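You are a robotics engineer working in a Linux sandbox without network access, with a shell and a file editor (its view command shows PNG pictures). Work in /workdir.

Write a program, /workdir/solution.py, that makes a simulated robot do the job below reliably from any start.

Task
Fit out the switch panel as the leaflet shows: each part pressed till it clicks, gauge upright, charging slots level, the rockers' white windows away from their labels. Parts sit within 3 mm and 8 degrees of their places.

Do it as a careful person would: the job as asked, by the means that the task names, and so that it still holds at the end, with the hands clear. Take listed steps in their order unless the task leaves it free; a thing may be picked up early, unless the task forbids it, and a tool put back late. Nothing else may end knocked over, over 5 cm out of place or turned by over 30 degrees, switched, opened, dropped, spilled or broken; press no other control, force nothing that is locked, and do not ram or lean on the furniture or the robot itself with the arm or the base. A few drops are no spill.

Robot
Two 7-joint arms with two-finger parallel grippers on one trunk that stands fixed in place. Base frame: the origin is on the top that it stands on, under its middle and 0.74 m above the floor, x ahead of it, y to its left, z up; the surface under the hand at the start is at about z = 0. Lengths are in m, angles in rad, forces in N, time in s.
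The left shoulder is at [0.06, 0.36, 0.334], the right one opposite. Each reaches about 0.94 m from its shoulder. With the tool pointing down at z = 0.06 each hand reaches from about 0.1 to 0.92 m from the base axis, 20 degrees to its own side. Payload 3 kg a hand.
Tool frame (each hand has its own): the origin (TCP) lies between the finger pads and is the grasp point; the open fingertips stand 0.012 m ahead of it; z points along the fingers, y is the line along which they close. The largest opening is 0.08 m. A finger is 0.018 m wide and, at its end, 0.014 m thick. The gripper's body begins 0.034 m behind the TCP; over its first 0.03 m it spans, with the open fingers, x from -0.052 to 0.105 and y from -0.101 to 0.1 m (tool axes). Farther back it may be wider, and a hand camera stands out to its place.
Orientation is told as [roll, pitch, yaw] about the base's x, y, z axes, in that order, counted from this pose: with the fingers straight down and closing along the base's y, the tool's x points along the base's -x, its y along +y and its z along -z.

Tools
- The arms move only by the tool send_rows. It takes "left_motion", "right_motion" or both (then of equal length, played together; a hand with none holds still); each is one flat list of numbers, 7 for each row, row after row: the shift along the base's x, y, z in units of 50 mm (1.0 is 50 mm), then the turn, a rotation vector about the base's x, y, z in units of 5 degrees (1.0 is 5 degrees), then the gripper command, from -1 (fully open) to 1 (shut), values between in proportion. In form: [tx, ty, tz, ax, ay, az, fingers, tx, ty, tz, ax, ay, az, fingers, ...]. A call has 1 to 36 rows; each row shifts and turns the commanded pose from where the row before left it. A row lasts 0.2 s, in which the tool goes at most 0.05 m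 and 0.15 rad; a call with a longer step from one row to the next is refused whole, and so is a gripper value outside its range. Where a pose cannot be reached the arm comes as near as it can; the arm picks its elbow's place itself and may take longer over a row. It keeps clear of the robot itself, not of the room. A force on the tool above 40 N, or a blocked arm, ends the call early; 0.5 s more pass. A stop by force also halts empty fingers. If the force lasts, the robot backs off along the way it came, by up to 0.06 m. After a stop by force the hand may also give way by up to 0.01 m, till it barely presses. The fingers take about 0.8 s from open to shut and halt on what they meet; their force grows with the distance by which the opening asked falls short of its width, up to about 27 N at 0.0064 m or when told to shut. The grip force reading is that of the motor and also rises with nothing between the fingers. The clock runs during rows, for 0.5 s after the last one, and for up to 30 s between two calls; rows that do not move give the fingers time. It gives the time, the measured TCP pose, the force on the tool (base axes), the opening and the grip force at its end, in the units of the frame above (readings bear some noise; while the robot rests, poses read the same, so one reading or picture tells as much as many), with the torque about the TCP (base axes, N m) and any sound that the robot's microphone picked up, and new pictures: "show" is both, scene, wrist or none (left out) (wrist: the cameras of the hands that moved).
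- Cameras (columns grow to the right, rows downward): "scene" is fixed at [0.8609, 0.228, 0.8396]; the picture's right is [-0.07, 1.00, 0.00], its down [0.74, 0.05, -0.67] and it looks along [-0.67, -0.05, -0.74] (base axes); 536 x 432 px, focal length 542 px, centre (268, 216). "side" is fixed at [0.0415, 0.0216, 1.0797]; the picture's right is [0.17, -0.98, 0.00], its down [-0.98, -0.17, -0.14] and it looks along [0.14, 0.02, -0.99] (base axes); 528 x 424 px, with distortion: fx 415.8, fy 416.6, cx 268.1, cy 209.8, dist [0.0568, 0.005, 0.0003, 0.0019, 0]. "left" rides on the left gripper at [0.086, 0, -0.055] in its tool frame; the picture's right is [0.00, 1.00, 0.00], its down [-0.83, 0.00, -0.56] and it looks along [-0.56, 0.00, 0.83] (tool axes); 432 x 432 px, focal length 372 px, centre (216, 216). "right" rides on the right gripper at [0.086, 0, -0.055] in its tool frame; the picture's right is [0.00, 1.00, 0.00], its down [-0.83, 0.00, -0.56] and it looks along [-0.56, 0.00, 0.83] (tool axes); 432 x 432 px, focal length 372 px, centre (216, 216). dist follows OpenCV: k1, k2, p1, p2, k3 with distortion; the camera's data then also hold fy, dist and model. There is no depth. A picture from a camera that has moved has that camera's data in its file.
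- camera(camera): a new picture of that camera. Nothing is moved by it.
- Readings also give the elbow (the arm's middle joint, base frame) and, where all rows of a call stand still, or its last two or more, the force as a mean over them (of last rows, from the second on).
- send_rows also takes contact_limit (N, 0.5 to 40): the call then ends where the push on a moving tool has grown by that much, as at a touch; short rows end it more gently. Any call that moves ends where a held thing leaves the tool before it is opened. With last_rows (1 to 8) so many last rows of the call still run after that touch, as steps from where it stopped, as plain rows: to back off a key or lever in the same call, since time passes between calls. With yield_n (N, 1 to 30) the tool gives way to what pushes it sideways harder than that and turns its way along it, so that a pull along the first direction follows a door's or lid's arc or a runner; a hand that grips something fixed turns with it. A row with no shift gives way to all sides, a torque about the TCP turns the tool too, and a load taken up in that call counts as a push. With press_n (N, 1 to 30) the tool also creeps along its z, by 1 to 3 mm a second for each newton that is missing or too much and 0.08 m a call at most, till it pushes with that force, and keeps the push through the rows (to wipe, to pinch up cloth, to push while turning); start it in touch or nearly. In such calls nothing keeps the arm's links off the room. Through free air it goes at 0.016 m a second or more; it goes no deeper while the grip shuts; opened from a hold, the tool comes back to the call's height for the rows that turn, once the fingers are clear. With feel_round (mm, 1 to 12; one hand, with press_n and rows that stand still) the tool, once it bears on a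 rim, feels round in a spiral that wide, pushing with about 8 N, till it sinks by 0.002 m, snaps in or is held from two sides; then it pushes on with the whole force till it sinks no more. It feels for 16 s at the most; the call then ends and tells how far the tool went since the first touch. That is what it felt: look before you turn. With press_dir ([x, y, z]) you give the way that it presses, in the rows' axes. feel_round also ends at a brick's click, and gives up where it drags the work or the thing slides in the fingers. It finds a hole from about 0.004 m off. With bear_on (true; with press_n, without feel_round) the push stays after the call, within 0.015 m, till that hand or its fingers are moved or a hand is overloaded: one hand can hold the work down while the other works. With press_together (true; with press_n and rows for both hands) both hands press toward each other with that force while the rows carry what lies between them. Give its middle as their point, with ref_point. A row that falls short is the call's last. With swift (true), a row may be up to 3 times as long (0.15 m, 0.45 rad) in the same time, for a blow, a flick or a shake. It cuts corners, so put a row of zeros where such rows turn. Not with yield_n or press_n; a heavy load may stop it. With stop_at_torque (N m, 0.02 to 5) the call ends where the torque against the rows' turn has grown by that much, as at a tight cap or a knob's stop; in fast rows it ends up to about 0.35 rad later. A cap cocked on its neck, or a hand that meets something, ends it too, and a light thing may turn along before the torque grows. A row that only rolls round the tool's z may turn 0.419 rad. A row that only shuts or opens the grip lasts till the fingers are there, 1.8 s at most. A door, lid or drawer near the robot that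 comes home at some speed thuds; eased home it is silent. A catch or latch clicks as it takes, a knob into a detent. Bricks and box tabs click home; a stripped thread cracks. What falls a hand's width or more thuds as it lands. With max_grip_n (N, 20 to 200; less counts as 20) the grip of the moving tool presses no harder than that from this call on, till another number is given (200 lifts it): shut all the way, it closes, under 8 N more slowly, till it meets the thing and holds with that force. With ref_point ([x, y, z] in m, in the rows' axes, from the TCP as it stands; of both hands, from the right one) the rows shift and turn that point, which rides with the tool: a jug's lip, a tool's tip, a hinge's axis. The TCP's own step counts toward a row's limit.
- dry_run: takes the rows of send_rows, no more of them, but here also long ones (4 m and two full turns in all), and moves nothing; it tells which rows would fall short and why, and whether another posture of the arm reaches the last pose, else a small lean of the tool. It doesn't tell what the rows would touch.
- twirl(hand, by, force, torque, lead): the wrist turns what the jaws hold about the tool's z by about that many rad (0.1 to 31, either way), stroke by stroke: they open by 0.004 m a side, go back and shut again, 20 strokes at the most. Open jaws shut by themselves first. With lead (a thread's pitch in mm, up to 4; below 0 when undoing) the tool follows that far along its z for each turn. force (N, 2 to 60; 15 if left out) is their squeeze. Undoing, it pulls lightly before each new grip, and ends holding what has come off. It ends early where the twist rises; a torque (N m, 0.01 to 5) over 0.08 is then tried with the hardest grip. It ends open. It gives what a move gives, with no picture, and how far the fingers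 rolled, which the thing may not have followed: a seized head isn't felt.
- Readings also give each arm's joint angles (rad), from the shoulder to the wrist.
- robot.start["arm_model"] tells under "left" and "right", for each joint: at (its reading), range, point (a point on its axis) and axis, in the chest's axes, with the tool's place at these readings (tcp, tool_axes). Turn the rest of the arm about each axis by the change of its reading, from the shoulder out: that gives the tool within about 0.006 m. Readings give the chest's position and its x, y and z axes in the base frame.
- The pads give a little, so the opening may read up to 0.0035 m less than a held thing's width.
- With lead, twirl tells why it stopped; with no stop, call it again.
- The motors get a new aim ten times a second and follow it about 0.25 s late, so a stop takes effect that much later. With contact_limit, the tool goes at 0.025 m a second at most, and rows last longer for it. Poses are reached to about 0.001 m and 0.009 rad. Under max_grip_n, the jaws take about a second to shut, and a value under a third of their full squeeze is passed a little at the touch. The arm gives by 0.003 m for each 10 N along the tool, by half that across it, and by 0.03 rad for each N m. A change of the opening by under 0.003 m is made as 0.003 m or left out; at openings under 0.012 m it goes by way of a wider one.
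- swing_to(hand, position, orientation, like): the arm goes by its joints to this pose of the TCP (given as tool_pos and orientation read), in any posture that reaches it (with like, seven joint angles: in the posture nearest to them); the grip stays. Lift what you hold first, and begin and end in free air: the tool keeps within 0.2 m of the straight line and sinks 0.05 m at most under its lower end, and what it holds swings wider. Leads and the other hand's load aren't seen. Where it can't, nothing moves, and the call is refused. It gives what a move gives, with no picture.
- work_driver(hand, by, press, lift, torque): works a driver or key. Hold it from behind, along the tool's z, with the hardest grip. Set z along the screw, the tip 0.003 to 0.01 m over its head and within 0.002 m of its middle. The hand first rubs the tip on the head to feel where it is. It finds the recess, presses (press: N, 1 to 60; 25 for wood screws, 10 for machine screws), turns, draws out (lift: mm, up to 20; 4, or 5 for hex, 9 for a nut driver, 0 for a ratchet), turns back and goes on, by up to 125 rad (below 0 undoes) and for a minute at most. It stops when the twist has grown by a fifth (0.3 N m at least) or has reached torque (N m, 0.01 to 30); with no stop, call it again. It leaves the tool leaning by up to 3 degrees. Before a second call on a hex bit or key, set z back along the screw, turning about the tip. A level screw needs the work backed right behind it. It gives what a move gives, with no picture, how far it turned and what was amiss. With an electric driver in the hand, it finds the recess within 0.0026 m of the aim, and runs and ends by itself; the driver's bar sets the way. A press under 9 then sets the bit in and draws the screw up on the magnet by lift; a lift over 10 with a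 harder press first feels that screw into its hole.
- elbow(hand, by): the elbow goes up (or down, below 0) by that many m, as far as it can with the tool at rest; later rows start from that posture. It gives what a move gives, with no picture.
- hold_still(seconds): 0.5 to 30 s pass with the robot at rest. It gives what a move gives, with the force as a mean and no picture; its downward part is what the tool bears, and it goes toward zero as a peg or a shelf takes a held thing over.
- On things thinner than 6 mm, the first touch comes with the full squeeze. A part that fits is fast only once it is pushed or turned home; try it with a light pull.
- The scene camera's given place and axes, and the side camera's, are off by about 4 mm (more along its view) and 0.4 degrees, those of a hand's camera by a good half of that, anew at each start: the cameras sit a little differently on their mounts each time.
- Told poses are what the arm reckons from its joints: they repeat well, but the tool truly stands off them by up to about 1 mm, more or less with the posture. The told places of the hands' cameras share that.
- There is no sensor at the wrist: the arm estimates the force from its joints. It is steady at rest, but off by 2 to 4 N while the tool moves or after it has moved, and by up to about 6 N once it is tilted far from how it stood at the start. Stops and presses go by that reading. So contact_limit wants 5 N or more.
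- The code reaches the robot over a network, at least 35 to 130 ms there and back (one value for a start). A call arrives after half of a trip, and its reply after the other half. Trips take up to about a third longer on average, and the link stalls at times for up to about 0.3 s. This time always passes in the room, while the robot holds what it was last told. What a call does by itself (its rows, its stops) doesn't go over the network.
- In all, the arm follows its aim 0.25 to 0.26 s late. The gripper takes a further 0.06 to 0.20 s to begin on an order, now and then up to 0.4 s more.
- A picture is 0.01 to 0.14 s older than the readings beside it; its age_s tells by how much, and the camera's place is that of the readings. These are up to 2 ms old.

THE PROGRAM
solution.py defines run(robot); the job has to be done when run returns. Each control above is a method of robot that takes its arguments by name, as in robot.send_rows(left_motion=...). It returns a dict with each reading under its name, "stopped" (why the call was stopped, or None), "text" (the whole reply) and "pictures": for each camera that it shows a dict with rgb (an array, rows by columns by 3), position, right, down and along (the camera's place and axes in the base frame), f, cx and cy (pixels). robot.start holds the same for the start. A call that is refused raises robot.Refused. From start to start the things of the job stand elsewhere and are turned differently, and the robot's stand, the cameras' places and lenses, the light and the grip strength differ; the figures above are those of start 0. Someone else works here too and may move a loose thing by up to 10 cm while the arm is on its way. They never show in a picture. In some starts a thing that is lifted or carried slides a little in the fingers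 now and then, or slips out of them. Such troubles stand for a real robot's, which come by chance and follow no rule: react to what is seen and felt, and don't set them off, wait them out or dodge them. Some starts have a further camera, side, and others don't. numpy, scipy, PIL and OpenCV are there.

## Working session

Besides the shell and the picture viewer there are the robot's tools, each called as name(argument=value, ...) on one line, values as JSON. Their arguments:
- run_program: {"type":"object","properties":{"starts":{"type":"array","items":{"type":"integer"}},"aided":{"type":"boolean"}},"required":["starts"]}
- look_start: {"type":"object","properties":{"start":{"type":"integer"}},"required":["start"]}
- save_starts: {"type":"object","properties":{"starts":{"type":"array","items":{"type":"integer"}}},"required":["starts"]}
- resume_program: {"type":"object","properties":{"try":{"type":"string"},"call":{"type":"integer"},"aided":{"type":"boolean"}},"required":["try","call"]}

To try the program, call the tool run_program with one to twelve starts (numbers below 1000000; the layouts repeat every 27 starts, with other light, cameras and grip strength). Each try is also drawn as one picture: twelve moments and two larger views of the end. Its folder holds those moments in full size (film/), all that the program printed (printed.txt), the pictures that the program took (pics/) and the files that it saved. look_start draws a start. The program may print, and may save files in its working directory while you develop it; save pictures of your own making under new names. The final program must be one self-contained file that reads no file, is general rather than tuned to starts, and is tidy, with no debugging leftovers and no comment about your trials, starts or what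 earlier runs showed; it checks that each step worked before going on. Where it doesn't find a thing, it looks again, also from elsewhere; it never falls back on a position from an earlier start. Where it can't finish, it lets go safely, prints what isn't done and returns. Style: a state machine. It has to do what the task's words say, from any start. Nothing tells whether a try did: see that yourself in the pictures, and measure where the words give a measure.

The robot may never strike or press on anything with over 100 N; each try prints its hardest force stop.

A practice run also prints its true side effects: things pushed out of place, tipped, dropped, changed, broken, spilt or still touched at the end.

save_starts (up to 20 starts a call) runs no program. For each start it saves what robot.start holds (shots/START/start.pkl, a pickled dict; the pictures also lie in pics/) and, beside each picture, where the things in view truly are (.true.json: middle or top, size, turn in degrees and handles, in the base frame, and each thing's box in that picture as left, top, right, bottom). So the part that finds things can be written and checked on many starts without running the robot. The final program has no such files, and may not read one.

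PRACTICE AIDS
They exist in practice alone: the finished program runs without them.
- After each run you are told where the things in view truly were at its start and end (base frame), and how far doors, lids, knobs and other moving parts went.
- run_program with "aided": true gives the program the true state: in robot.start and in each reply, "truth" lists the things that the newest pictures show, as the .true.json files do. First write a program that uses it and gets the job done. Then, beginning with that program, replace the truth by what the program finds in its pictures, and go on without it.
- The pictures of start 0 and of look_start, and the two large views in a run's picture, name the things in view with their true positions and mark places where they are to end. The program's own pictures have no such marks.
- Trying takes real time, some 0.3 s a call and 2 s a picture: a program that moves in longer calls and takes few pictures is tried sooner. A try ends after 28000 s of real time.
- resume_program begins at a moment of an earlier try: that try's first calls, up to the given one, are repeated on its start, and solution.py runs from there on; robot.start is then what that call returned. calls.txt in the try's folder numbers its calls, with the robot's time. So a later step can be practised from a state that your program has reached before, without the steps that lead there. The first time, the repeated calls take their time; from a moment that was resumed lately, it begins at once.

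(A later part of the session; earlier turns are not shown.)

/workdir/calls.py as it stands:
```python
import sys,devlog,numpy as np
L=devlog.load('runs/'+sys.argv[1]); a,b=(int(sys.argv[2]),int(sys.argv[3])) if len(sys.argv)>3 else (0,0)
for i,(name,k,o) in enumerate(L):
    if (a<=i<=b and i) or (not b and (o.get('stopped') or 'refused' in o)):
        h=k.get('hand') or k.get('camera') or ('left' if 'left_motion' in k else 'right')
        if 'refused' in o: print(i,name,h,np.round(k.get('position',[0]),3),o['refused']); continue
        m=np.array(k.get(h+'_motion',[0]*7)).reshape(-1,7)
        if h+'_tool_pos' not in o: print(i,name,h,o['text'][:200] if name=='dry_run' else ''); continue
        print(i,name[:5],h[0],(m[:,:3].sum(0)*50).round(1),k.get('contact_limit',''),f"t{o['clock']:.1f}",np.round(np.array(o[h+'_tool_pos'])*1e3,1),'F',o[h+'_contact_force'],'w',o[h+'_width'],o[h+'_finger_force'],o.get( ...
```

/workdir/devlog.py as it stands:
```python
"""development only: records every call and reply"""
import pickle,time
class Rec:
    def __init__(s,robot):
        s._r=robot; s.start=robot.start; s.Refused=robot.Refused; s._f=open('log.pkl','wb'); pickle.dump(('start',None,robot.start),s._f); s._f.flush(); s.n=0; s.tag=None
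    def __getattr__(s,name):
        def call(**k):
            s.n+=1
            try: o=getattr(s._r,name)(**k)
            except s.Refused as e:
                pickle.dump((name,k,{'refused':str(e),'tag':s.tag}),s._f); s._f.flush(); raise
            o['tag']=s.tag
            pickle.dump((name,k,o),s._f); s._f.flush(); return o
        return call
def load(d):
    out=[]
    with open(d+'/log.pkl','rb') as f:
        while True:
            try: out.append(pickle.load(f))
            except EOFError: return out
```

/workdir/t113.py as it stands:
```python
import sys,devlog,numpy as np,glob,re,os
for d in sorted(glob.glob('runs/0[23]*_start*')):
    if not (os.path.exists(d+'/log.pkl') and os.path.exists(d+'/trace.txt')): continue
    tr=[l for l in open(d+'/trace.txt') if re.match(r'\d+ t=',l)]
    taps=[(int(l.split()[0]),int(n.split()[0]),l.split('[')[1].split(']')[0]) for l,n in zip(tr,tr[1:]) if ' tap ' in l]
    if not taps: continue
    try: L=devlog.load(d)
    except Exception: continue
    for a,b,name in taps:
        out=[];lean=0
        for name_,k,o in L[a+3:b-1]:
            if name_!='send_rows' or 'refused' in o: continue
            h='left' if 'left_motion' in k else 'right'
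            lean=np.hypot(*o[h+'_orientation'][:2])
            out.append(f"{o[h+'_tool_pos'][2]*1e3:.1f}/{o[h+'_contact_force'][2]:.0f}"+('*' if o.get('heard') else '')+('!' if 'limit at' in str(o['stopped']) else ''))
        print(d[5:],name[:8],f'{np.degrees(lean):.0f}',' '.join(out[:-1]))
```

run_program(starts=[200,201,202,203,204,205], aided=true)

```text
start 200: the program ran to its end; ended at 1154 s after 795 calls; force stops 1, the hardest at 44 N; side effects: none; picture: runs/044_start200/film.png
truly, at the start (base frame, m): switch panel middle [0.213, 0.045, 0.026], turned 177.0 degrees; battery gauge middle [0.233, -0.136, 0.02], turned 2.0 degrees; charging outlet middle [0.27, -0.208, 0.021], turned -66.0 degrees; power outlet middle [0.364, -0.192, 0.015], turned -79.0 degrees; dimmer unit middle [0.35, -0.12, 0.016], turned 31.0 degrees; dimmer knob middle [0.099, -0.079, 0.01], turned -44.0 degrees; yellow rocker switch middle [0.309, 0.224, 0.012], turned -135.0 degrees; blue rocker switch middle [0.396, -0.007, 0.012], turned -149.0 degrees; green rocker switch middle [0.177, 0.221, 0.012], turned -83.0 degrees; red rocker switch middle [0.254, 0.339, 0.012], turned 85.0 degrees; leaflet middle [0.549, 0.035, 0.133], turned -90.0 degrees; red hose tail middle [0.331, 0.49, 0.031], turned -90.0 degrees; strainer bowl middle [0.25, 0.405, 0.028], turned -90.0 degrees; yellow hose tail middle [0.277, 0.49, 0.031], turned -90.0 degrees; hose tail holder middle [0.25, 0.49, 0.01], turned -90.0 degrees; blue hose tail middle [0.223, 0.49, 0.031], turned -90.0 degrees
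truly, at the end (base frame, m): switch panel middle [0.215, 0.044, 0.026], turned 177.0 degrees; battery gauge middle [0.299, 0.004, 0.043], turned 177.0 degrees; charging outlet middle [0.228, 0.008, 0.042], turned 176.0 degrees; power outlet middle [0.173, 0.011, 0.042], turned -153.0 degrees; dimmer unit middle [0.117, 0.014, 0.051], turned 177.0 degrees; dimmer knob middle [0.117, 0.014, 0.07], turned 15.0 degrees; yellow rocker switch middle [0.3, 0.068, 0.046], turned 177.0 degrees; blue rocker switch middle [0.244, 0.071, 0.046], turned 177.0 degrees; green rocker switch middle [0.188, 0.074, 0.046], turned 177.0 degrees; red rocker switch middle [0.133, 0.077, 0.046], turned 177.0 degrees
The gauge has clicked, 0.1 mm and 0.2 degrees from its place.
The charging outlet has clicked, 1.6 mm and 0.3 degrees from its place.
The power outlet has clicked, 1.0 mm and 0.1 degrees from its place.
The dimmer has clicked, 0.7 mm and 0.7 degrees from its place.
The knob has clicked, 0.5 mm and 0.3 degrees from its place.
Setback: the red rocker is not where it was.
The red rocker has clicked, 1.0 mm and 0.7 degrees from its place.
The green rocker has clicked, 0.9 mm and 1.1 degrees from its place.
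Setback: the blue rocker has to be picked another way.
The blue rocker has clicked, 1.1 mm and 0.7 degrees from its place.
The yellow rocker has clicked, 0.8 mm and 1.3 degrees from its place.
All parts are fitted and have clicked.

start 201: the program ran to its end; ended at 1791 s after 1115 calls; force stops 0; side effects: none; picture: runs/044_start201/film.png
truly, at the start (base frame, m): switch panel middle [0.261, -0.035, 0.026], turned 87.0 degrees; battery gauge middle [0.18, -0.271, 0.02], turned 114.0 degrees; charging outlet middle [0.461, -0.35, 0.021], turned 66.0 degrees; power outlet middle [0.056, -0.118, 0.015], turned -36.0 degrees; dimmer unit middle [0.414, 0.049, 0.016], turned 140.0 degrees; dimmer knob middle [0.115, -0.077, 0.01], turned -79.0 degrees; yellow rocker switch middle [0.131, 0.154, 0.012], turned -138.0 degrees; blue rocker switch middle [0.426, 0.121, 0.012], turned -136.0 degrees; green rocker switch middle [0.255, 0.246, 0.012], turned -68.0 degrees; red rocker switch middle [0.395, -0.035, 0.012], turned -158.0 degrees; heat gun switch middle [0.867, -0.124, 0.219], turned to -24.0 degrees (shut -24.0, open 24.0); bench rag middle [0.9, -0.257, 0.162], its own corners [[1.0, -0.288, 0.161], [1.0, -0.287, 0.163], [0.803, -0.286, 0.163], [0.801, -0.286, 0.161]], 66% lying open; heat gun middle [0.892, -0.057, 0.193], turned 82.0 degrees; leaflet middle [0.584, 0.025, 0.133], turned -88.0 degrees; label printer cover middle [0.874, 0.42, 0.205], turned to -0.0 degrees (shut 0.0, open 110.0); red hose tail middle [0.381, 0.44, 0.031], turned -90.0 degrees
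truly, at the end (base frame, m): switch panel middle [0.261, -0.037, 0.026], turned 87.0 degrees; battery gauge middle [0.221, -0.121, 0.043], turned 88.0 degrees; charging outlet middle [0.225, -0.05, 0.042], turned -92.0 degrees; power outlet middle [0.227, 0.005, 0.042], turned 77.0 degrees; dimmer unit middle [0.23, 0.061, 0.051], turned 87.0 degrees; dimmer knob middle [0.23, 0.061, 0.07], turned -132.0 degrees; yellow rocker switch middle [0.285, -0.122, 0.046], turned 87.0 degrees; blue rocker switch middle [0.288, -0.066, 0.046], turned 87.0 degrees; green rocker switch middle [0.291, -0.01, 0.046], turned 87.0 degrees; red rocker switch middle [0.293, 0.046, 0.046], turned 87.0 degrees
truly, parts that move: heat gun switch turns from -24 (shut) to 24 (open) degrees: -24 at the start, -24 to -24 on the way, -24 at the end; label printer cover turns from 0 (shut) to 110 (open) degrees: -0 at the start, -0 to -0 on the way, -0 at the end; multimeter dial turns from 0 (shut) to 120 (open) degrees: -0 at the start, -0 to -0 on the way, -0 at the end; crimper release valve turns from 0 (shut) to 90 (open) degrees: 0 at the start, 0 to 0 on the way, 0 at the end
Setback: the left arm cannot follow the planned way.
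Setback: the gauge slipped out of the left hand.
Setback: the left fingers found 0 mm, not the gauge.
Setback: the left arm cannot follow the planned way.
Setback: the left arm cannot follow the planned way.
Setback: the left arm cannot follow the planned way.
Setback: the gauge is not where it was.
The gauge has clicked, 0.4 mm and 0.6 degrees from its place.
Setback: the charging outlet slipped out of the right hand.
The charging outlet has clicked, 1.6 mm and 0.6 degrees from its place.
The power outlet has clicked, 1.3 mm and 0.3 degrees from its place.
The dimmer has clicked, 0.1 mm and 0.3 degrees from its place.
The knob has clicked, 1.3 mm and 0.1 degrees from its place.
The red rocker has clicked, 0.4 mm and 1.4 degrees from its place.
The green rocker has clicked, 0.9 mm and 0.1 degrees from its place.
Setback: the blue rocker has to be picked another way.
Setback: the blue rocker slipped out of the left hand.
The blue rocker has clicked, 0.6 mm and 1.4 degrees from its place.
The yellow rocker has clicked, 0.4 mm and 1.6 degrees from its place.
All parts are fitted and have clicked.

start 202: the program ran to its end; ended at 986 s after 678 calls; force stops 0; side effects: none; picture: runs/044_start202/film.png
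truly, at the start (base frame, m): switch panel middle [0.27, -0.015, 0.026], turned -90.0 degrees; battery gauge middle [0.274, -0.23, 0.02], turned -9.0 degrees; charging outlet middle [0.442, -0.14, 0.021], turned 82.0 degrees; power outlet middle [0.448, -0.224, 0.015], turned -106.0 degrees; dimmer unit middle [0.433, 0.047, 0.016], turned 107.0 degrees; dimmer knob middle [0.148, -0.252, 0.01], turned -44.0 degrees; yellow rocker switch middle [0.236, 0.248, 0.012], turned 102.0 degrees; blue rocker switch middle [0.124, 0.087, 0.012], turned 20.0 degrees; green rocker switch middle [0.391, 0.174, 0.012], turned 104.0 degrees; red rocker switch middle [0.444, -0.033, 0.012], turned 116.0 degrees; leaflet middle [0.599, -0.015, 0.133], turned -90.0 degrees; red hose tail middle [0.381, 0.44, 0.031], turned -90.0 degrees; strainer bowl middle [0.3, 0.355, 0.028], turned -90.0 degrees; yellow hose tail middle [0.327, 0.44, 0.031], turned -90.0 degrees; hose tail holder middle [0.3, 0.44, 0.01], turned -90.0 degrees; blue hose tail middle [0.273, 0.44, 0.031], turned -90.0 degrees
truly, at the end (base frame, m): switch panel middle [0.271, -0.014, 0.026], turned -90.0 degrees; battery gauge middle [0.306, 0.072, 0.043], turned -90.0 degrees; charging outlet middle [0.307, 0.001, 0.042], turned -89.0 degrees; power outlet middle [0.307, -0.054, 0.042], turned -104.0 degrees; dimmer unit middle [0.307, -0.11, 0.051], turned -90.0 degrees; dimmer knob middle [0.307, -0.11, 0.07], turned 161.0 degrees; yellow rocker switch middle [0.242, 0.07, 0.046], turned -90.0 degrees; blue rocker switch middle [0.243, 0.014, 0.046], turned -90.0 degrees; green rocker switch middle [0.243, -0.042, 0.046], turned -90.0 degrees; red rocker switch middle [0.243, -0.098, 0.046], turned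 -90.0 degrees
The gauge has clicked, 0.1 mm and 0.5 degrees from its place.
The charging outlet has clicked, 1.4 mm and 0.8 degrees from its place.
The power outlet has clicked, 1.1 mm and 0.3 degrees from its place.
The dimmer has clicked, 0.2 mm and 0.3 degrees from its place.
The knob has clicked, 0.2 mm and 0.3 degrees from its place.
The red rocker has clicked, 0.6 mm and 0.9 degrees from its place.
The green rocker has clicked, 0.8 mm and 0.7 degrees from its place.
The blue rocker has clicked, 0.5 mm and 1.4 degrees from its place.
The yellow rocker has clicked, 0.7 mm and 1.6 degrees from its place.
All parts are fitted and have clicked.

start 203: the program ran to its end; ended at 968 s after 658 calls; force stops 2, the hardest at 63 N; side effects: none; picture: runs/044_start203/film.png
truly, at the start (base frame, m): switch panel middle [0.27, -0.015, 0.026], turned -90.0 degrees; battery gauge middle [0.118, -0.08, 0.02], turned -32.0 degrees; charging outlet middle [0.331, -0.206, 0.021], turned -98.0 degrees; power outlet middle [0.193, -0.219, 0.015], turned 32.0 degrees; dimmer unit middle [0.184, -0.308, 0.016], turned 2.0 degrees; dimmer knob middle [0.364, -0.306, 0.01], turned 127.0 degrees; yellow rocker switch middle [0.416, 0.315, 0.012], turned 72.0 degrees; blue rocker switch middle [0.364, 0.194, 0.012], turned 158.0 degrees; green rocker switch middle [0.141, 0.232, 0.012], turned -165.0 degrees; red rocker switch middle [0.402, 0.091, 0.012], turned -159.0 degrees; leaflet middle [0.57, -0.04, 0.133], turned -95.0 degrees; heat gun switch middle [0.867, -0.124, 0.219], turned to -24.0 degrees (shut -24.0, open 24.0); heat gun plug middle [0.792, 0.03, 0.245], turned 90.0 degrees; heat gun cord middle [0.815, 0.254, 0.165]; bench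 rag middle [0.9, -0.257, 0.162], its own corners [[1.0, -0.288, 0.161], [1.0, -0.287, 0.163], [0.803, -0.286, 0.163], [0.801, -0.286, 0.161]], 66% lying open; heat gun middle [0.892, -0.057, 0.193], turned 82.0 degrees
truly, at the end (base frame, m): switch panel middle [0.419, 0.096, 0.038], turned -7.0 degrees; battery gauge middle [0.337, 0.143, 0.046], turned -8.0 degrees; charging outlet middle [0.407, 0.134, 0.052], turned 172.0 degrees; power outlet middle [0.461, 0.127, 0.057], turned 129.0 degrees; dimmer unit middle [0.516, 0.12, 0.071], turned 173.0 degrees; dimmer knob middle [0.364, -0.306, 0.01], turned 127.0 degrees; yellow rocker switch middle [0.416, 0.315, 0.012], turned 72.0 degrees; blue rocker switch middle [0.364, 0.22, 0.012], turned 169.0 degrees; green rocker switch middle [0.141, 0.232, 0.012], turned -165.0 degrees; red rocker switch middle [0.511, 0.046, 0.013], turned 159.0 degrees
truly, parts that move: heat gun switch turns from -24 (shut) to 24 (open) degrees: -24 at the start, -24 to -24 on the way, -24 at the end
The gauge has clicked, 0.0 mm and 0.9 degrees from its place.
The charging outlet has clicked, 1.2 mm and 0.7 degrees from its place.
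The power outlet has clicked, 1.5 mm and 0.5 degrees from its place.
Setback: the right arm was stopped in row 1 (right hand): the force on the tool passed its limit at 40 N (the readings are from after the stop); the commanded pose is now the measured one.
Setback: the panel is not where it was.
Setback: the left arm fell short.
Setback: the dimmer slipped out of the left hand.
Setback: the panel was not found.
Setback: the panel was not found.
Setback: the panel was not found.
Setback: the panel was not found.

start 204: the program ran to its end; ended at 960 s after 674 calls; force stops 1, the hardest at 40 N; side effects: none; picture: runs/044_start204/film.png
truly, at the start (base frame, m): switch panel middle [0.204, -0.018, 0.026], turned 177.0 degrees; battery gauge middle [0.147, -0.232, 0.02], turned -4.0 degrees; charging outlet middle [0.324, -0.159, 0.021], turned -15.0 degrees; power outlet middle [0.41, -0.219, 0.015], turned 64.0 degrees; dimmer unit middle [0.239, -0.308, 0.016], turned -78.0 degrees; dimmer knob middle [0.433, -0.097, 0.01], turned -170.0 degrees; yellow rocker switch middle [0.267, 0.163, 0.012], turned 157.0 degrees; blue rocker switch middle [0.109, 0.198, 0.012], turned -75.0 degrees; green rocker switch middle [0.117, 0.121, 0.012], turned 68.0 degrees; red rocker switch middle [0.313, 0.277, 0.012], turned 97.0 degrees; leaflet middle [0.591, -0.003, 0.133], turned -89.0 degrees; rack upright middle [0.267, -0.378, 0.058], turned -90.0 degrees; rack back board middle [0.39, -0.495, 0.049], turned -90.0 degrees; rack upright middle [0.267, -0.43, 0.058], turned -90.0 degrees; back board holder middle [0.39, -0.495, 0.012], turned -90.0 degrees; rack upright middle [0.267, -0.482, 0.058], turned -90.0 degrees
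truly, at the end (base frame, m): switch panel middle [0.206, -0.018, 0.026], turned 177.0 degrees; battery gauge middle [0.29, -0.059, 0.043], turned 177.0 degrees; charging outlet middle [0.219, -0.055, 0.042], turned 176.0 degrees; power outlet middle [0.164, -0.052, 0.042], turned 11.0 degrees; dimmer unit middle [0.108, -0.049, 0.051], turned 177.0 degrees; dimmer knob middle [0.108, -0.049, 0.07], turned 127.0 degrees; yellow rocker switch middle [0.291, 0.005, 0.046], turned 177.0 degrees; blue rocker switch middle [0.236, 0.008, 0.046], turned 177.0 degrees; green rocker switch middle [0.18, 0.011, 0.046], turned 177.0 degrees; red rocker switch middle [0.124, 0.015, 0.046], turned 177.0 degrees
The gauge has clicked, 0.3 mm and 0.4 degrees from its place.
The charging outlet has clicked, 2.0 mm and 1.7 degrees from its place.
The power outlet has clicked, 1.0 mm and 0.4 degrees from its place.
The dimmer has clicked, 0.8 mm and 0.6 degrees from its place.
The knob has clicked, 1.0 mm and 0.1 degrees from its place.
The red rocker has clicked, 0.8 mm and 1.0 degrees from its place.
The green rocker has clicked, 1.2 mm and 0.7 degrees from its place.
The blue rocker has clicked, 1.1 mm and 1.1 degrees from its place.
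The yellow rocker has clicked, 0.7 mm and 0.5 degrees from its place.
All parts are fitted and have clicked.

start 205: the program ran to its end; ended at 1234 s after 854 calls; force stops 0; side effects: none; picture: runs/044_start205/film.png
truly, at the start (base frame, m): switch panel middle [0.283, -0.059, 0.026], turned -90.0 degrees; battery gauge middle [0.417, -0.083, 0.02], turned -111.0 degrees; charging outlet middle [0.101, -0.098, 0.021], turned -131.0 degrees; power outlet middle [0.17, -0.264, 0.015], turned -118.0 degrees; dimmer unit middle [0.242, -0.304, 0.016], turned 164.0 degrees; dimmer knob middle [0.412, -0.254, 0.01], turned 3.0 degrees; yellow rocker switch middle [0.418, 0.289, 0.012], turned 57.0 degrees; blue rocker switch middle [0.371, 0.143, 0.012], turned -1.0 degrees; green rocker switch middle [0.278, 0.288, 0.012], turned 173.0 degrees; red rocker switch middle [0.404, 0.016, 0.012], turned -112.0 degrees; leaflet middle [0.572, -0.12, 0.133], turned -91.0 degrees; rack upright middle [0.267, -0.378, 0.058], turned -90.0 degrees; rack back board middle [0.39, -0.495, 0.049], turned -90.0 degrees; rack upright middle [0.267, -0.43, 0.058], turned -90.0 degrees; red hose tail middle [0.381, 0.44, 0.031], turned -90.0 degrees; strainer bowl middle [0.3, 0.355, 0.028], turned -90.0 degrees
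truly, at the end (base frame, m): switch panel middle [0.284, -0.058, 0.026], turned -91.0 degrees; battery gauge middle [0.321, 0.027, 0.043], turned -91.0 degrees; charging outlet middle [0.32, -0.044, 0.042], turned 90.0 degrees; power outlet middle [0.32, -0.099, 0.042], turned 74.0 degrees; dimmer unit middle [0.319, -0.155, 0.051], turned -91.0 degrees; dimmer knob middle [0.319, -0.155, 0.07], turned -89.0 degrees; yellow rocker switch middle [0.257, 0.026, 0.046], turned -91.0 degrees; blue rocker switch middle [0.257, -0.03, 0.046], turned -91.0 degrees; green rocker switch middle [0.256, -0.086, 0.046], turned -91.0 degrees; red rocker switch middle [0.255, -0.142, 0.046], turned -91.0 degrees
The gauge has clicked, 0.4 mm and 0.2 degrees from its place.
Setback: the left fingers found 0 mm, not the charging outlet.
Setback: the charging outlet is not where it was.
Setback: the charging outlet has to be picked another way.
The charging outlet has clicked, 1.7 mm and 0.5 degrees from its place.
The power outlet has clicked, 1.4 mm and 0.4 degrees from its place.
The dimmer has clicked, 0.5 mm and 0.3 degrees from its place.
The knob has clicked, 0.3 mm and 0.3 degrees from its place.
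The red rocker has clicked, 0.5 mm and 1.3 degrees from its place.
The green rocker has clicked, 0.8 mm and 0.2 degrees from its place.
The blue rocker has clicked, 0.4 mm and 1.2 degrees from its place.
The yellow rocker has clicked, 0.4 mm and 0.7 degrees from its place.
All parts are fitted and have clicked.
```

```bash
cd /workdir; export OPENBLAS_NUM_THREADS=1; grep -n -A45 "carry_to_seat \[dimmer" runs/044_start203/trace.txt | cut -c1-140 | head -70; for s in 200 203 204; do echo $s; python calls.py 044_start$s | grep "passed its" | cut -c1-140; done
```

```text
101:275 t=428/472 carry_to_seat [dimmer] right head 2.2
102-282 t=439/481 sight [dimmer]
103-      fit dimmer m 0.96 moved [-0.1  0.3  0.5] [-0.1 -0.7 -0. ] truth-err [-0.2  0.1 -0. ] tilt 1/1 yaw -90/90.0
104-      fit panel m 0.98 moved [ 0.1 -0.2  0.2] [-0.1  0.   0. ] truth-err [-0.8 -0.  -0.2] tilt 0/0 yaw -90/-90.0
105-286 t=442/485 align [dimmer]
106-      fit dimmer m 0.97 moved [0.1 0.1 0.1] [ 0.1 -0.2 -0.1] truth-err [-0.3  1.1 -0.1] tilt 0/1 yaw -90/90.0
107-      fit panel m 0.97 moved [0.4 0.4 0.2] [-0.1  0.   0.1] truth-err [-0.6 -0.5 -0.2] tilt 0/0 yaw -90/-90.0
108-      fit dimmer m 0.97 moved [-0.3 -0.2 -0.1] [-0.  0. -0.] truth-err [-0.4  1.   0.6] tilt 0/0 yaw -90/90.0
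109-      fit panel m 0.97 moved [-0.1  0.   0.5] [-0.1  0.  -0. ] truth-err [-0.5 -0.4  0.1] tilt 0/0 yaw -90/-90.0
110-      fit dimmer m 0.98 moved [-0.   0.3 -0.1] [-0.1  0.   0.1] truth-err [-0.3  1.1 -0. ] tilt 0/1 yaw -90/90.0
111-      fit panel m 0.98 moved [-0.1 -0.2  0.4] [-0.1  0.1 -0. ] truth-err [-0.7 -0.3  0.1] tilt 0/0 yaw -90/-90.0
112-291 t=446/492 lower [dimmer]
113-292 t=451/496 release [dimmer]
114-294 t=453/498 check [dimmer]
115-      fit panel m 0.96 moved [0.2 0.  0.3] [-0.1  0.1 -0.1] truth-err [-0.5 -0.5  0. ] tilt 0/0 yaw -90/-90.0
116-      fit dimmer m 0.86 moved [0.2 0.1 1.4] [-0.1 -1.3 -0.2] truth-err [-0.4 -0.7  0.4] tilt 1/0 yaw -90/90.0
117-295 t=453/499 press [dimmer]
118-   !! the right arm was stopped in row 1 (right hand): the force on the tool passed its limit at 40 N (the readings are from after the s
119-300 t=460/503 recover [dimmer]
120-301 t=462/505 choose [dimmer]
121-301 t=462/505 approach [dimmer] left head 0.7
122-311 t=479/515 inspect [dimmer]
123-      fit dimmer m 0.82 moved [-0.8  0.5 -0.1] [-0.1  0.  -0.1] truth-err [-1.2 -0.2  0.9] tilt 1/0 yaw -90/90.0
124-312 t=479/516 pick [dimmer] left head 0.7
125-318 t=486/521 decide [dimmer]
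126:318 t=486/521 carry_to_seat [dimmer] left head 0.1
127-320 t=488/523 sight [dimmer]
128-      fit dimmer m 0.80 moved [ 0.6 -0.9  4.4] [ -0.2 -16.8  -0.3] truth-err [-0.8 -1.5 -0.7] tilt 16/16 yaw -89/90.0
129-      fit panel m 0.17 moved [-1.4  0.5 -0.4] [-0.1 -0.   1.1] truth-err [  0.1  14.2 -31.8] tilt 0/16 yaw -89/-89.0
130-   !! the panel is not where it was
131-321 t=488/524 recover [dimmer]
132-322 t=490/526 lay_down [dimmer]
133-   !! the left arm fell short
134-326 t=494/533 recover [dimmer]
135-327 t=496/535 survey [dimmer]
136-   !! the dimmer slipped out of the left hand
137-328 t=498/539 recover [dimmer]
138-328 t=498/539 survey [dimmer]
139-   !! the panel was not found
140-414 t=620/627 recover [dimmer]
141-414 t=620/627 survey [dimmer]
142-   !! the panel was not found
143-497 t=740/709 recover [dimmer]
144-497 t=740/709 survey [dimmer]
145-   !! the panel was not found
146-578 t=850/788 recover [dimmer]
147-578 t=850/788 survey [dimmer]
148-   !! the panel was not found
149-658 t=968/872 recover [dimmer]
150-658 t=968/872 survey [dimmer]
200
630 send_ l [-0.2  0.1 -2.2]  t934.0 [184.7  73.3  80.5] F [0.2, -1.1, 1.2] w 0.0 0.1 snap stopped in row 1 (left hand): the force on the to
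203
299 send_ r [0. 0. 0.]  t459.1 [ 306.8 -107.3   75.6] F [2.2, 2.1, 3.0] w 0.0129 0.1  stopped in row 1 (right hand): the force on the tool p
300 send_ r [-0.  -4.3 44.9]  t460.2 [ 306.4 -107.5   74.9] F [2.4, 1.6, 4.2] w 0.0129 0.1  stopped in row 1 (right hand): the force on the 
204
369 send_ l [ 0.   0.6 -2.2]  t524.4 [102.9 -44.   94. ] F [-0.6, 0.6, -0.4] w 0.0003 0.1 snap stopped in row 1 (left hand): the force on th
```

```bash
cd /workdir; export OPENBLAS_NUM_THREADS=1; python calls.py 044_start203 290 304 | cut -c1-190; python calls.py 044_start200 624 632 | cut -c1-150;  python calls.py 044_start204 362 371 | cut -c1-150; python - <<'E'
import devlog,cv2,numpy as np
L=devlog.load('runs/044_start203')
for i in (297,298,299,300,301): print(i,{k:v for k,v in L[i][1].items() if 'motion' not in k},len(L[i][1]['right_motion'])//7,L[i][2]['right_orientation'],L[i][2]['right_moment'],L[i][2]['text'].split('\n')[-3:])
ims=[cv2.imread('runs/044_start203/fit/'+n) for n in ['0295_check_dim.jpg','0312_inspect_dim.jpg']]
cv2.imwrite('v/a.png',np.hstack([cv2.resize(i,(640,640)) for i in ims]))
E
sed -i 's/runs\/0\[23\]\*_start\*/runs\/04[4-9]_start*/; s/ tap / press /' t113.py; python t113.py
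```

```text
290 send_ r [ 0.   0.6 -0. ]  t446.1 [ 307.3 -111.2   96. ] F [1.9, 0.0, 1.6] w 0.033 41.0  
291 camera right 
292 send_ r [  0.    0.  -24.9] 8 t450.9 [ 307.  -110.9   70. ] F [0.9, 0.1, 1.7] w 0.033 41.3  
293 send_ r [0. 0. 0.]  t452.2 [ 307.  -110.9   70. ] F [0.8, 0.0, 2.0] w 0.0488 0.0  
294 send_ r [ 0.  0. 50.]  t453.3 [ 307.2 -111.5  119.9] F [1.0, 0.6, 1.7] w 0.0488 0.2  
295 camera right 
296 send_ r [0. 0. 0.]  t455.5 [ 307.3 -111.6  119.7] F [1.5, 1.4, 1.0] w 0.0129 0.2  
297 send_ r [ -0.1   4.3 -29.6]  t456.5 [ 307.3 -107.6   90.4] F [0.6, 2.2, 3.4] w 0.0129 0.0  
298 send_ r [  0.   0. -20.] 6 t458.5 [ 306.7 -107.2   74.9] F [2.1, 0.1, 0.6] w 0.0132 0.0 snap stopped in row 7 (right hand): the force on the tool changed by as muc
299 send_ r [0. 0. 0.]  t459.1 [ 306.8 -107.3   75.6] F [2.2, 2.1, 3.0] w 0.0129 0.1  stopped in row 1 (right hand): the force on the tool passed its limit 
300 send_ r [-0.  -4.3 44.9]  t460.2 [ 306.4 -107.5   74.9] F [2.4, 1.6, 4.2] w 0.0129 0.1  stopped in row 1 (right hand): the force on the tool passed its limit 
301 send_ r [ 0.  -3.6 80.3]  t461.9 [ 305.9 -110.5  155. ] F [2.0, 0.9, 0.6] w 0.0129 0.1  
302 send_ l [0. 0. 0.]  t463.3 [213.  754.  502.9] F [0.5, -2.0, 1.3] w 0.0502 0.1  
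303 swing r [0 0 0]  t465.5 [ 465.1 -211.4  302.7] F [1.9, 3.2, 0.9] w 0.0129 0.0  
304 swing r [0 0 0]  t467.7 [ 467.6 -491.6  457.4] F [1.0, 0.5, 2.0] w 0.0129 0.1  
624 send_ l [ 0.  0. 50.]  t926.8 [188.1  74.  125.2] F [-0.5, -2.6, -0.8] w 0.052 0.1  
625 camera left 
626 send_ l [0. 0. 0.]  t929.2 [188.1  73.8 125.2] F [-0.6, -2.6, -0.7] w 0.0 29.8  
627 send_ l [ -4.4  -0.3 -27.8]  t930.2 [183.3  73.   97.5] F [-0.1, -1.6, 1.5] w 0.0 30.0  
628 send_ l [  0.   0. -20.] 6 t932.2 [183.7  73.2  81.7] F [0.2, -0.7, 2.7] w 0.0 30.2  stopped in row 7 (left hand): the force on the tool changed b
629 send_ l [ 0.   0.  -2.2]  t933.0 [183.9  73.1  81.5] F [-1.3, 0.2, 9.5] w 0.0 30.1  
630 send_ l [-0.2  0.1 -2.2]  t934.0 [184.7  73.3  80.5] F [0.2, -1.1, 1.2] w 0.0 0.1 snap stopped in row 1 (left hand): the force on the tool passed 
631 send_ l [0. 0. 0.]  t934.8 [184.7  73.3  80.4] F [0.1, -0.9, 2.0] w 0.0 0.0  
632 send_ l [ 3.2  0.5 43.6]  t935.9 [187.4  73.6 124.2] F [-0.7, -1.7, -0.8] w 0.0 0.1  
362 send_ l [ 0.  0. 47.]  t517.1 [105.7 -49.5 131.3] F [-0.2, 0.2, -0.1] w 0.0409 0.0  
363 camera left 
364 send_ l [0. 0. 0.]  t519.3 [105.5 -49.6 131.3] F [-0.3, 0.4, 0.2] w 0.0 18.4  
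365 send_ l [ -3.2   5.4 -21.1]  t520.0 [102.7 -44.1 110.5] F [0.2, -0.1, 0.7] w 0.0 18.1  
366 send_ l [  0.   0. -20.] 6 t522.0 [102.8 -44.4  95. ] F [0.6, 1.7, 2.4] w 0.0 18.7  stopped in row 7 (left hand): the force on the tool changed by
367 send_ l [ 0.   0.  -2.2]  t522.8 [102.8 -44.5  94.9] F [0.5, 3.7, 8.6] w 0.0 18.7  
368 send_ l [-0.   0.3 -2.2]  t523.5 [102.9 -44.7  94.6] F [0.6, 5.7, 15.3] w 0.0 18.6  
369 send_ l [ 0.   0.6 -2.2]  t524.4 [102.9 -44.   94. ] F [-0.6, 0.6, -0.4] w 0.0003 0.1 snap stopped in row 1 (left hand): the force on the tool pas
370 send_ l [0. 0. 0.]  t525.2 [103.  -43.9  93.9] F [-1.0, 0.6, 0.1] w 0.0 0.0  
371 send_ l [ 2.9 -5.6 36.9]  t526.2 [106.1 -49.2 130.8] F [-0.1, 0.3, -0.6] w 0.0 0.1  
297 {} 2 [0.005, -0.3, 1.564] [-0.29, 0.01, -0.04] ["right joints allow a turn about the tool's z of: [4.014, -3.142]", 'chest position: [0.0001, 0.0001, 0.334]', 'chest axes: [[1.0, 0.0, 0.0], [0.0, 1.0, 0.0], [0.0, 0.0, 1.0]]']
298 {'contact_limit': 6} 7 [0.009, -0.3, 1.56] [0.01, 0.21, -0.07] ['chest axes: [[1.0, 0.0001, -0.0005], [-0.0001, 1.0, 0.0003], [0.0005, -0.0003, 1.0]]', 'heard: snap', "stopped in row 7 (right hand): the force on the tool changed by as much as was asked; the commanded pose now lies on the row's line, as far along as the tool got"]
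299 {} 1 [0.001, -0.297, 1.565] [-0.27, 0.08, -0.02] ['chest axes: [[1.0, -0.0001, 0.0005], [0.0001, 1.0, -0.0001], [-0.0005, 0.0001, 1.0]]', 'stops so far: 1, the hardest at 63 N', 'stopped in row 1 (right hand): the force on the tool passed its limit at 63 N (the readings are from after the stop); the commanded pose is now the measured one']
300 {} 3 [0.005, -0.3, 1.562] [-0.32, 0.21, 0.06] ['chest axes: [[1.0, 0.0, 0.0001], [0.0, 1.0, 0.0], [-0.0001, 0.0, 1.0]]', 'stops so far: 2, the hardest at 63 N', 'stopped in row 1 (right hand): the force on the tool passed its limit at 40 N (the readings are from after the stop); the commanded pose is now the measured one']
301 {} 5 [-0.009, -0.297, 1.574] [-0.1, 0.09, -0.01] ['chest position: [0.0001, 0.0001, 0.334]', 'chest axes: [[1.0, -0.0001, 0.0], [0.0001, 1.0, 0.0], [0.0, 0.0, 1.0]]', 'stops so far: 2, the hardest at 63 N']
044_start200 gauge 0 75.2/5 75.1/8 75.1/13 75.0/18 74.3/23*
044_start200 charging 0 75.6/2 75.5/4 75.4/14 75.3/18 74.4/25*
044_start200 power ou 1 75.7/1 75.6/6 74.3/15*
044_start200 dimmer 8 74.9/3 74.6/7 74.3/14 73.5/21*
044_start200 knob 18 96.0/2 95.8/8 95.7/15 94.5/19*
044_start200 red rock 8 80.7/2 80.5/7 80.4/13 79.6/16*
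044_start200 green ro 18 81.7/3 81.5/10 80.5/1*!
044_start200 blue roc 7 80.7/4 80.6/8 80.5/14 80.3/19 79.1/25*
044_start200 yellow r 12 81.3/1 81.2/6 81.0/14 79.8/19*
044_start201 gauge 19 78.2/0 78.0/4 77.9/10 77.9/14 77.7/22 76.7/24*
044_start201 charging 0 76.0/0 75.8/7 75.7/12 75.6/18 74.6/22*
044_start201 power ou 0 76.0/-0 75.9/4 75.7/14 74.3/18*
044_start201 dimmer 8 74.7/-1 74.5/4 74.4/10 74.3/15 73.6/18*
044_start201 knob 9 95.1/2 94.9/9 93.8/14*
044_start201 red rock 19 82.1/-1 82.0/4 81.9/8 80.6/13*
044_start201 green ro 9 81.0/1 80.8/6 80.7/13 80.6/19 79.6/26*
044_start201 blue roc 18 82.0/2 82.1/7 81.9/12 80.7/17*
044_start201 yellow r 2 80.1/2 79.9/6 79.6/10 79.4/16 78.8/22*
044_start202 gauge 0 75.5/1 75.4/7 75.3/12 75.2/21 74.4/26*
044_start202 charging 0 75.6/0 75.5/5 75.4/10 75.3/16 75.2/20 74.2/24*
044_start202 power ou 8 76.3/3 76.2/8 76.1/13 76.0/18 75.2/21*
044_start202 dimmer 1 73.3/2 73.2/4 73.0/10 72.8/14 72.0/18*
044_start202 knob 0 93.5/3 93.4/7 93.3/10 93.2/16 92.4/20*
044_start202 red rock 3 79.9/3 79.6/7 79.3/13 78.7/21*
044_start202 green ro 3 79.9/1 79.8/6 79.6/12 78.5/16*
044_start202 blue roc 13 81.2/-1 81.1/5 80.9/12 79.9/20*
044_start202 yellow r 14 80.8/0*
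044_start203 gauge 0 75.3/5 75.3/7 75.1/14 75.0/20 74.1/22*
044_start203 charging 1 74.6/2*
044_start203 power ou 0 75.5/1 75.4/7 75.2/15 74.4/22*
044_start203 dimmer 17 
044_start204 gauge 18 77.8/2 77.7/7 77.5/14 77.4/19 76.4/27*
044_start204 charging 0 75.3/2 75.2/7 75.1/12 74.9/17 74.3/23*
044_start204 power ou 1 75.8/3 75.6/6 75.3/14 74.4/18*
044_start204 dimmer 8 75.0/2 74.8/7 74.5/13 73.9/18*
044_start204 knob 9 95.0/2 94.9/9 94.6/15 94.0/-0*!
044_start204 red rock 18 81.8/2 81.6/9 80.5/13*
044_start204 green ro 9 80.1/0*
044_start204 blue roc 2 79.7/2 79.5/6 79.3/11 79.1/17 78.4/21*
044_start204 yellow r 8 80.7/2 80.5/7 80.3/11 79.4/16*
044_start205 gauge 0 76.0/1 75.8/5 75.7/11 75.7/16 75.5/21 74.5/26*
044_start205 charging 0 75.0/2 74.9/6 74.8/11 74.6/20 73.9/22*
044_start205 power ou 1 76.0/2 75.9/7 75.8/12 75.5/16 74.6/21*
044_start205 dimmer 10 75.1/2 75.0/5 74.9/9 74.8/13 74.7/20 73.9/22*
044_start205 knob 1 93.9/3 93.7/6 93.6/9 93.5/13 93.4/20 92.6/22*
044_start205 red rock 19 81.9/0 81.8/4 81.7/8 81.6/13 81.2/16 80.7/22*
044_start205 green ro 1 79.9/5 79.9/7 79.8/12 79.6/20 78.8/21*
044_start205 blue roc 1 79.2/2 78.9/6 78.9/12 78.7/16 77.7/21*
044_start205 yellow r 10 80.4/2 80.3/6 80.1/10 78.9/15*
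```

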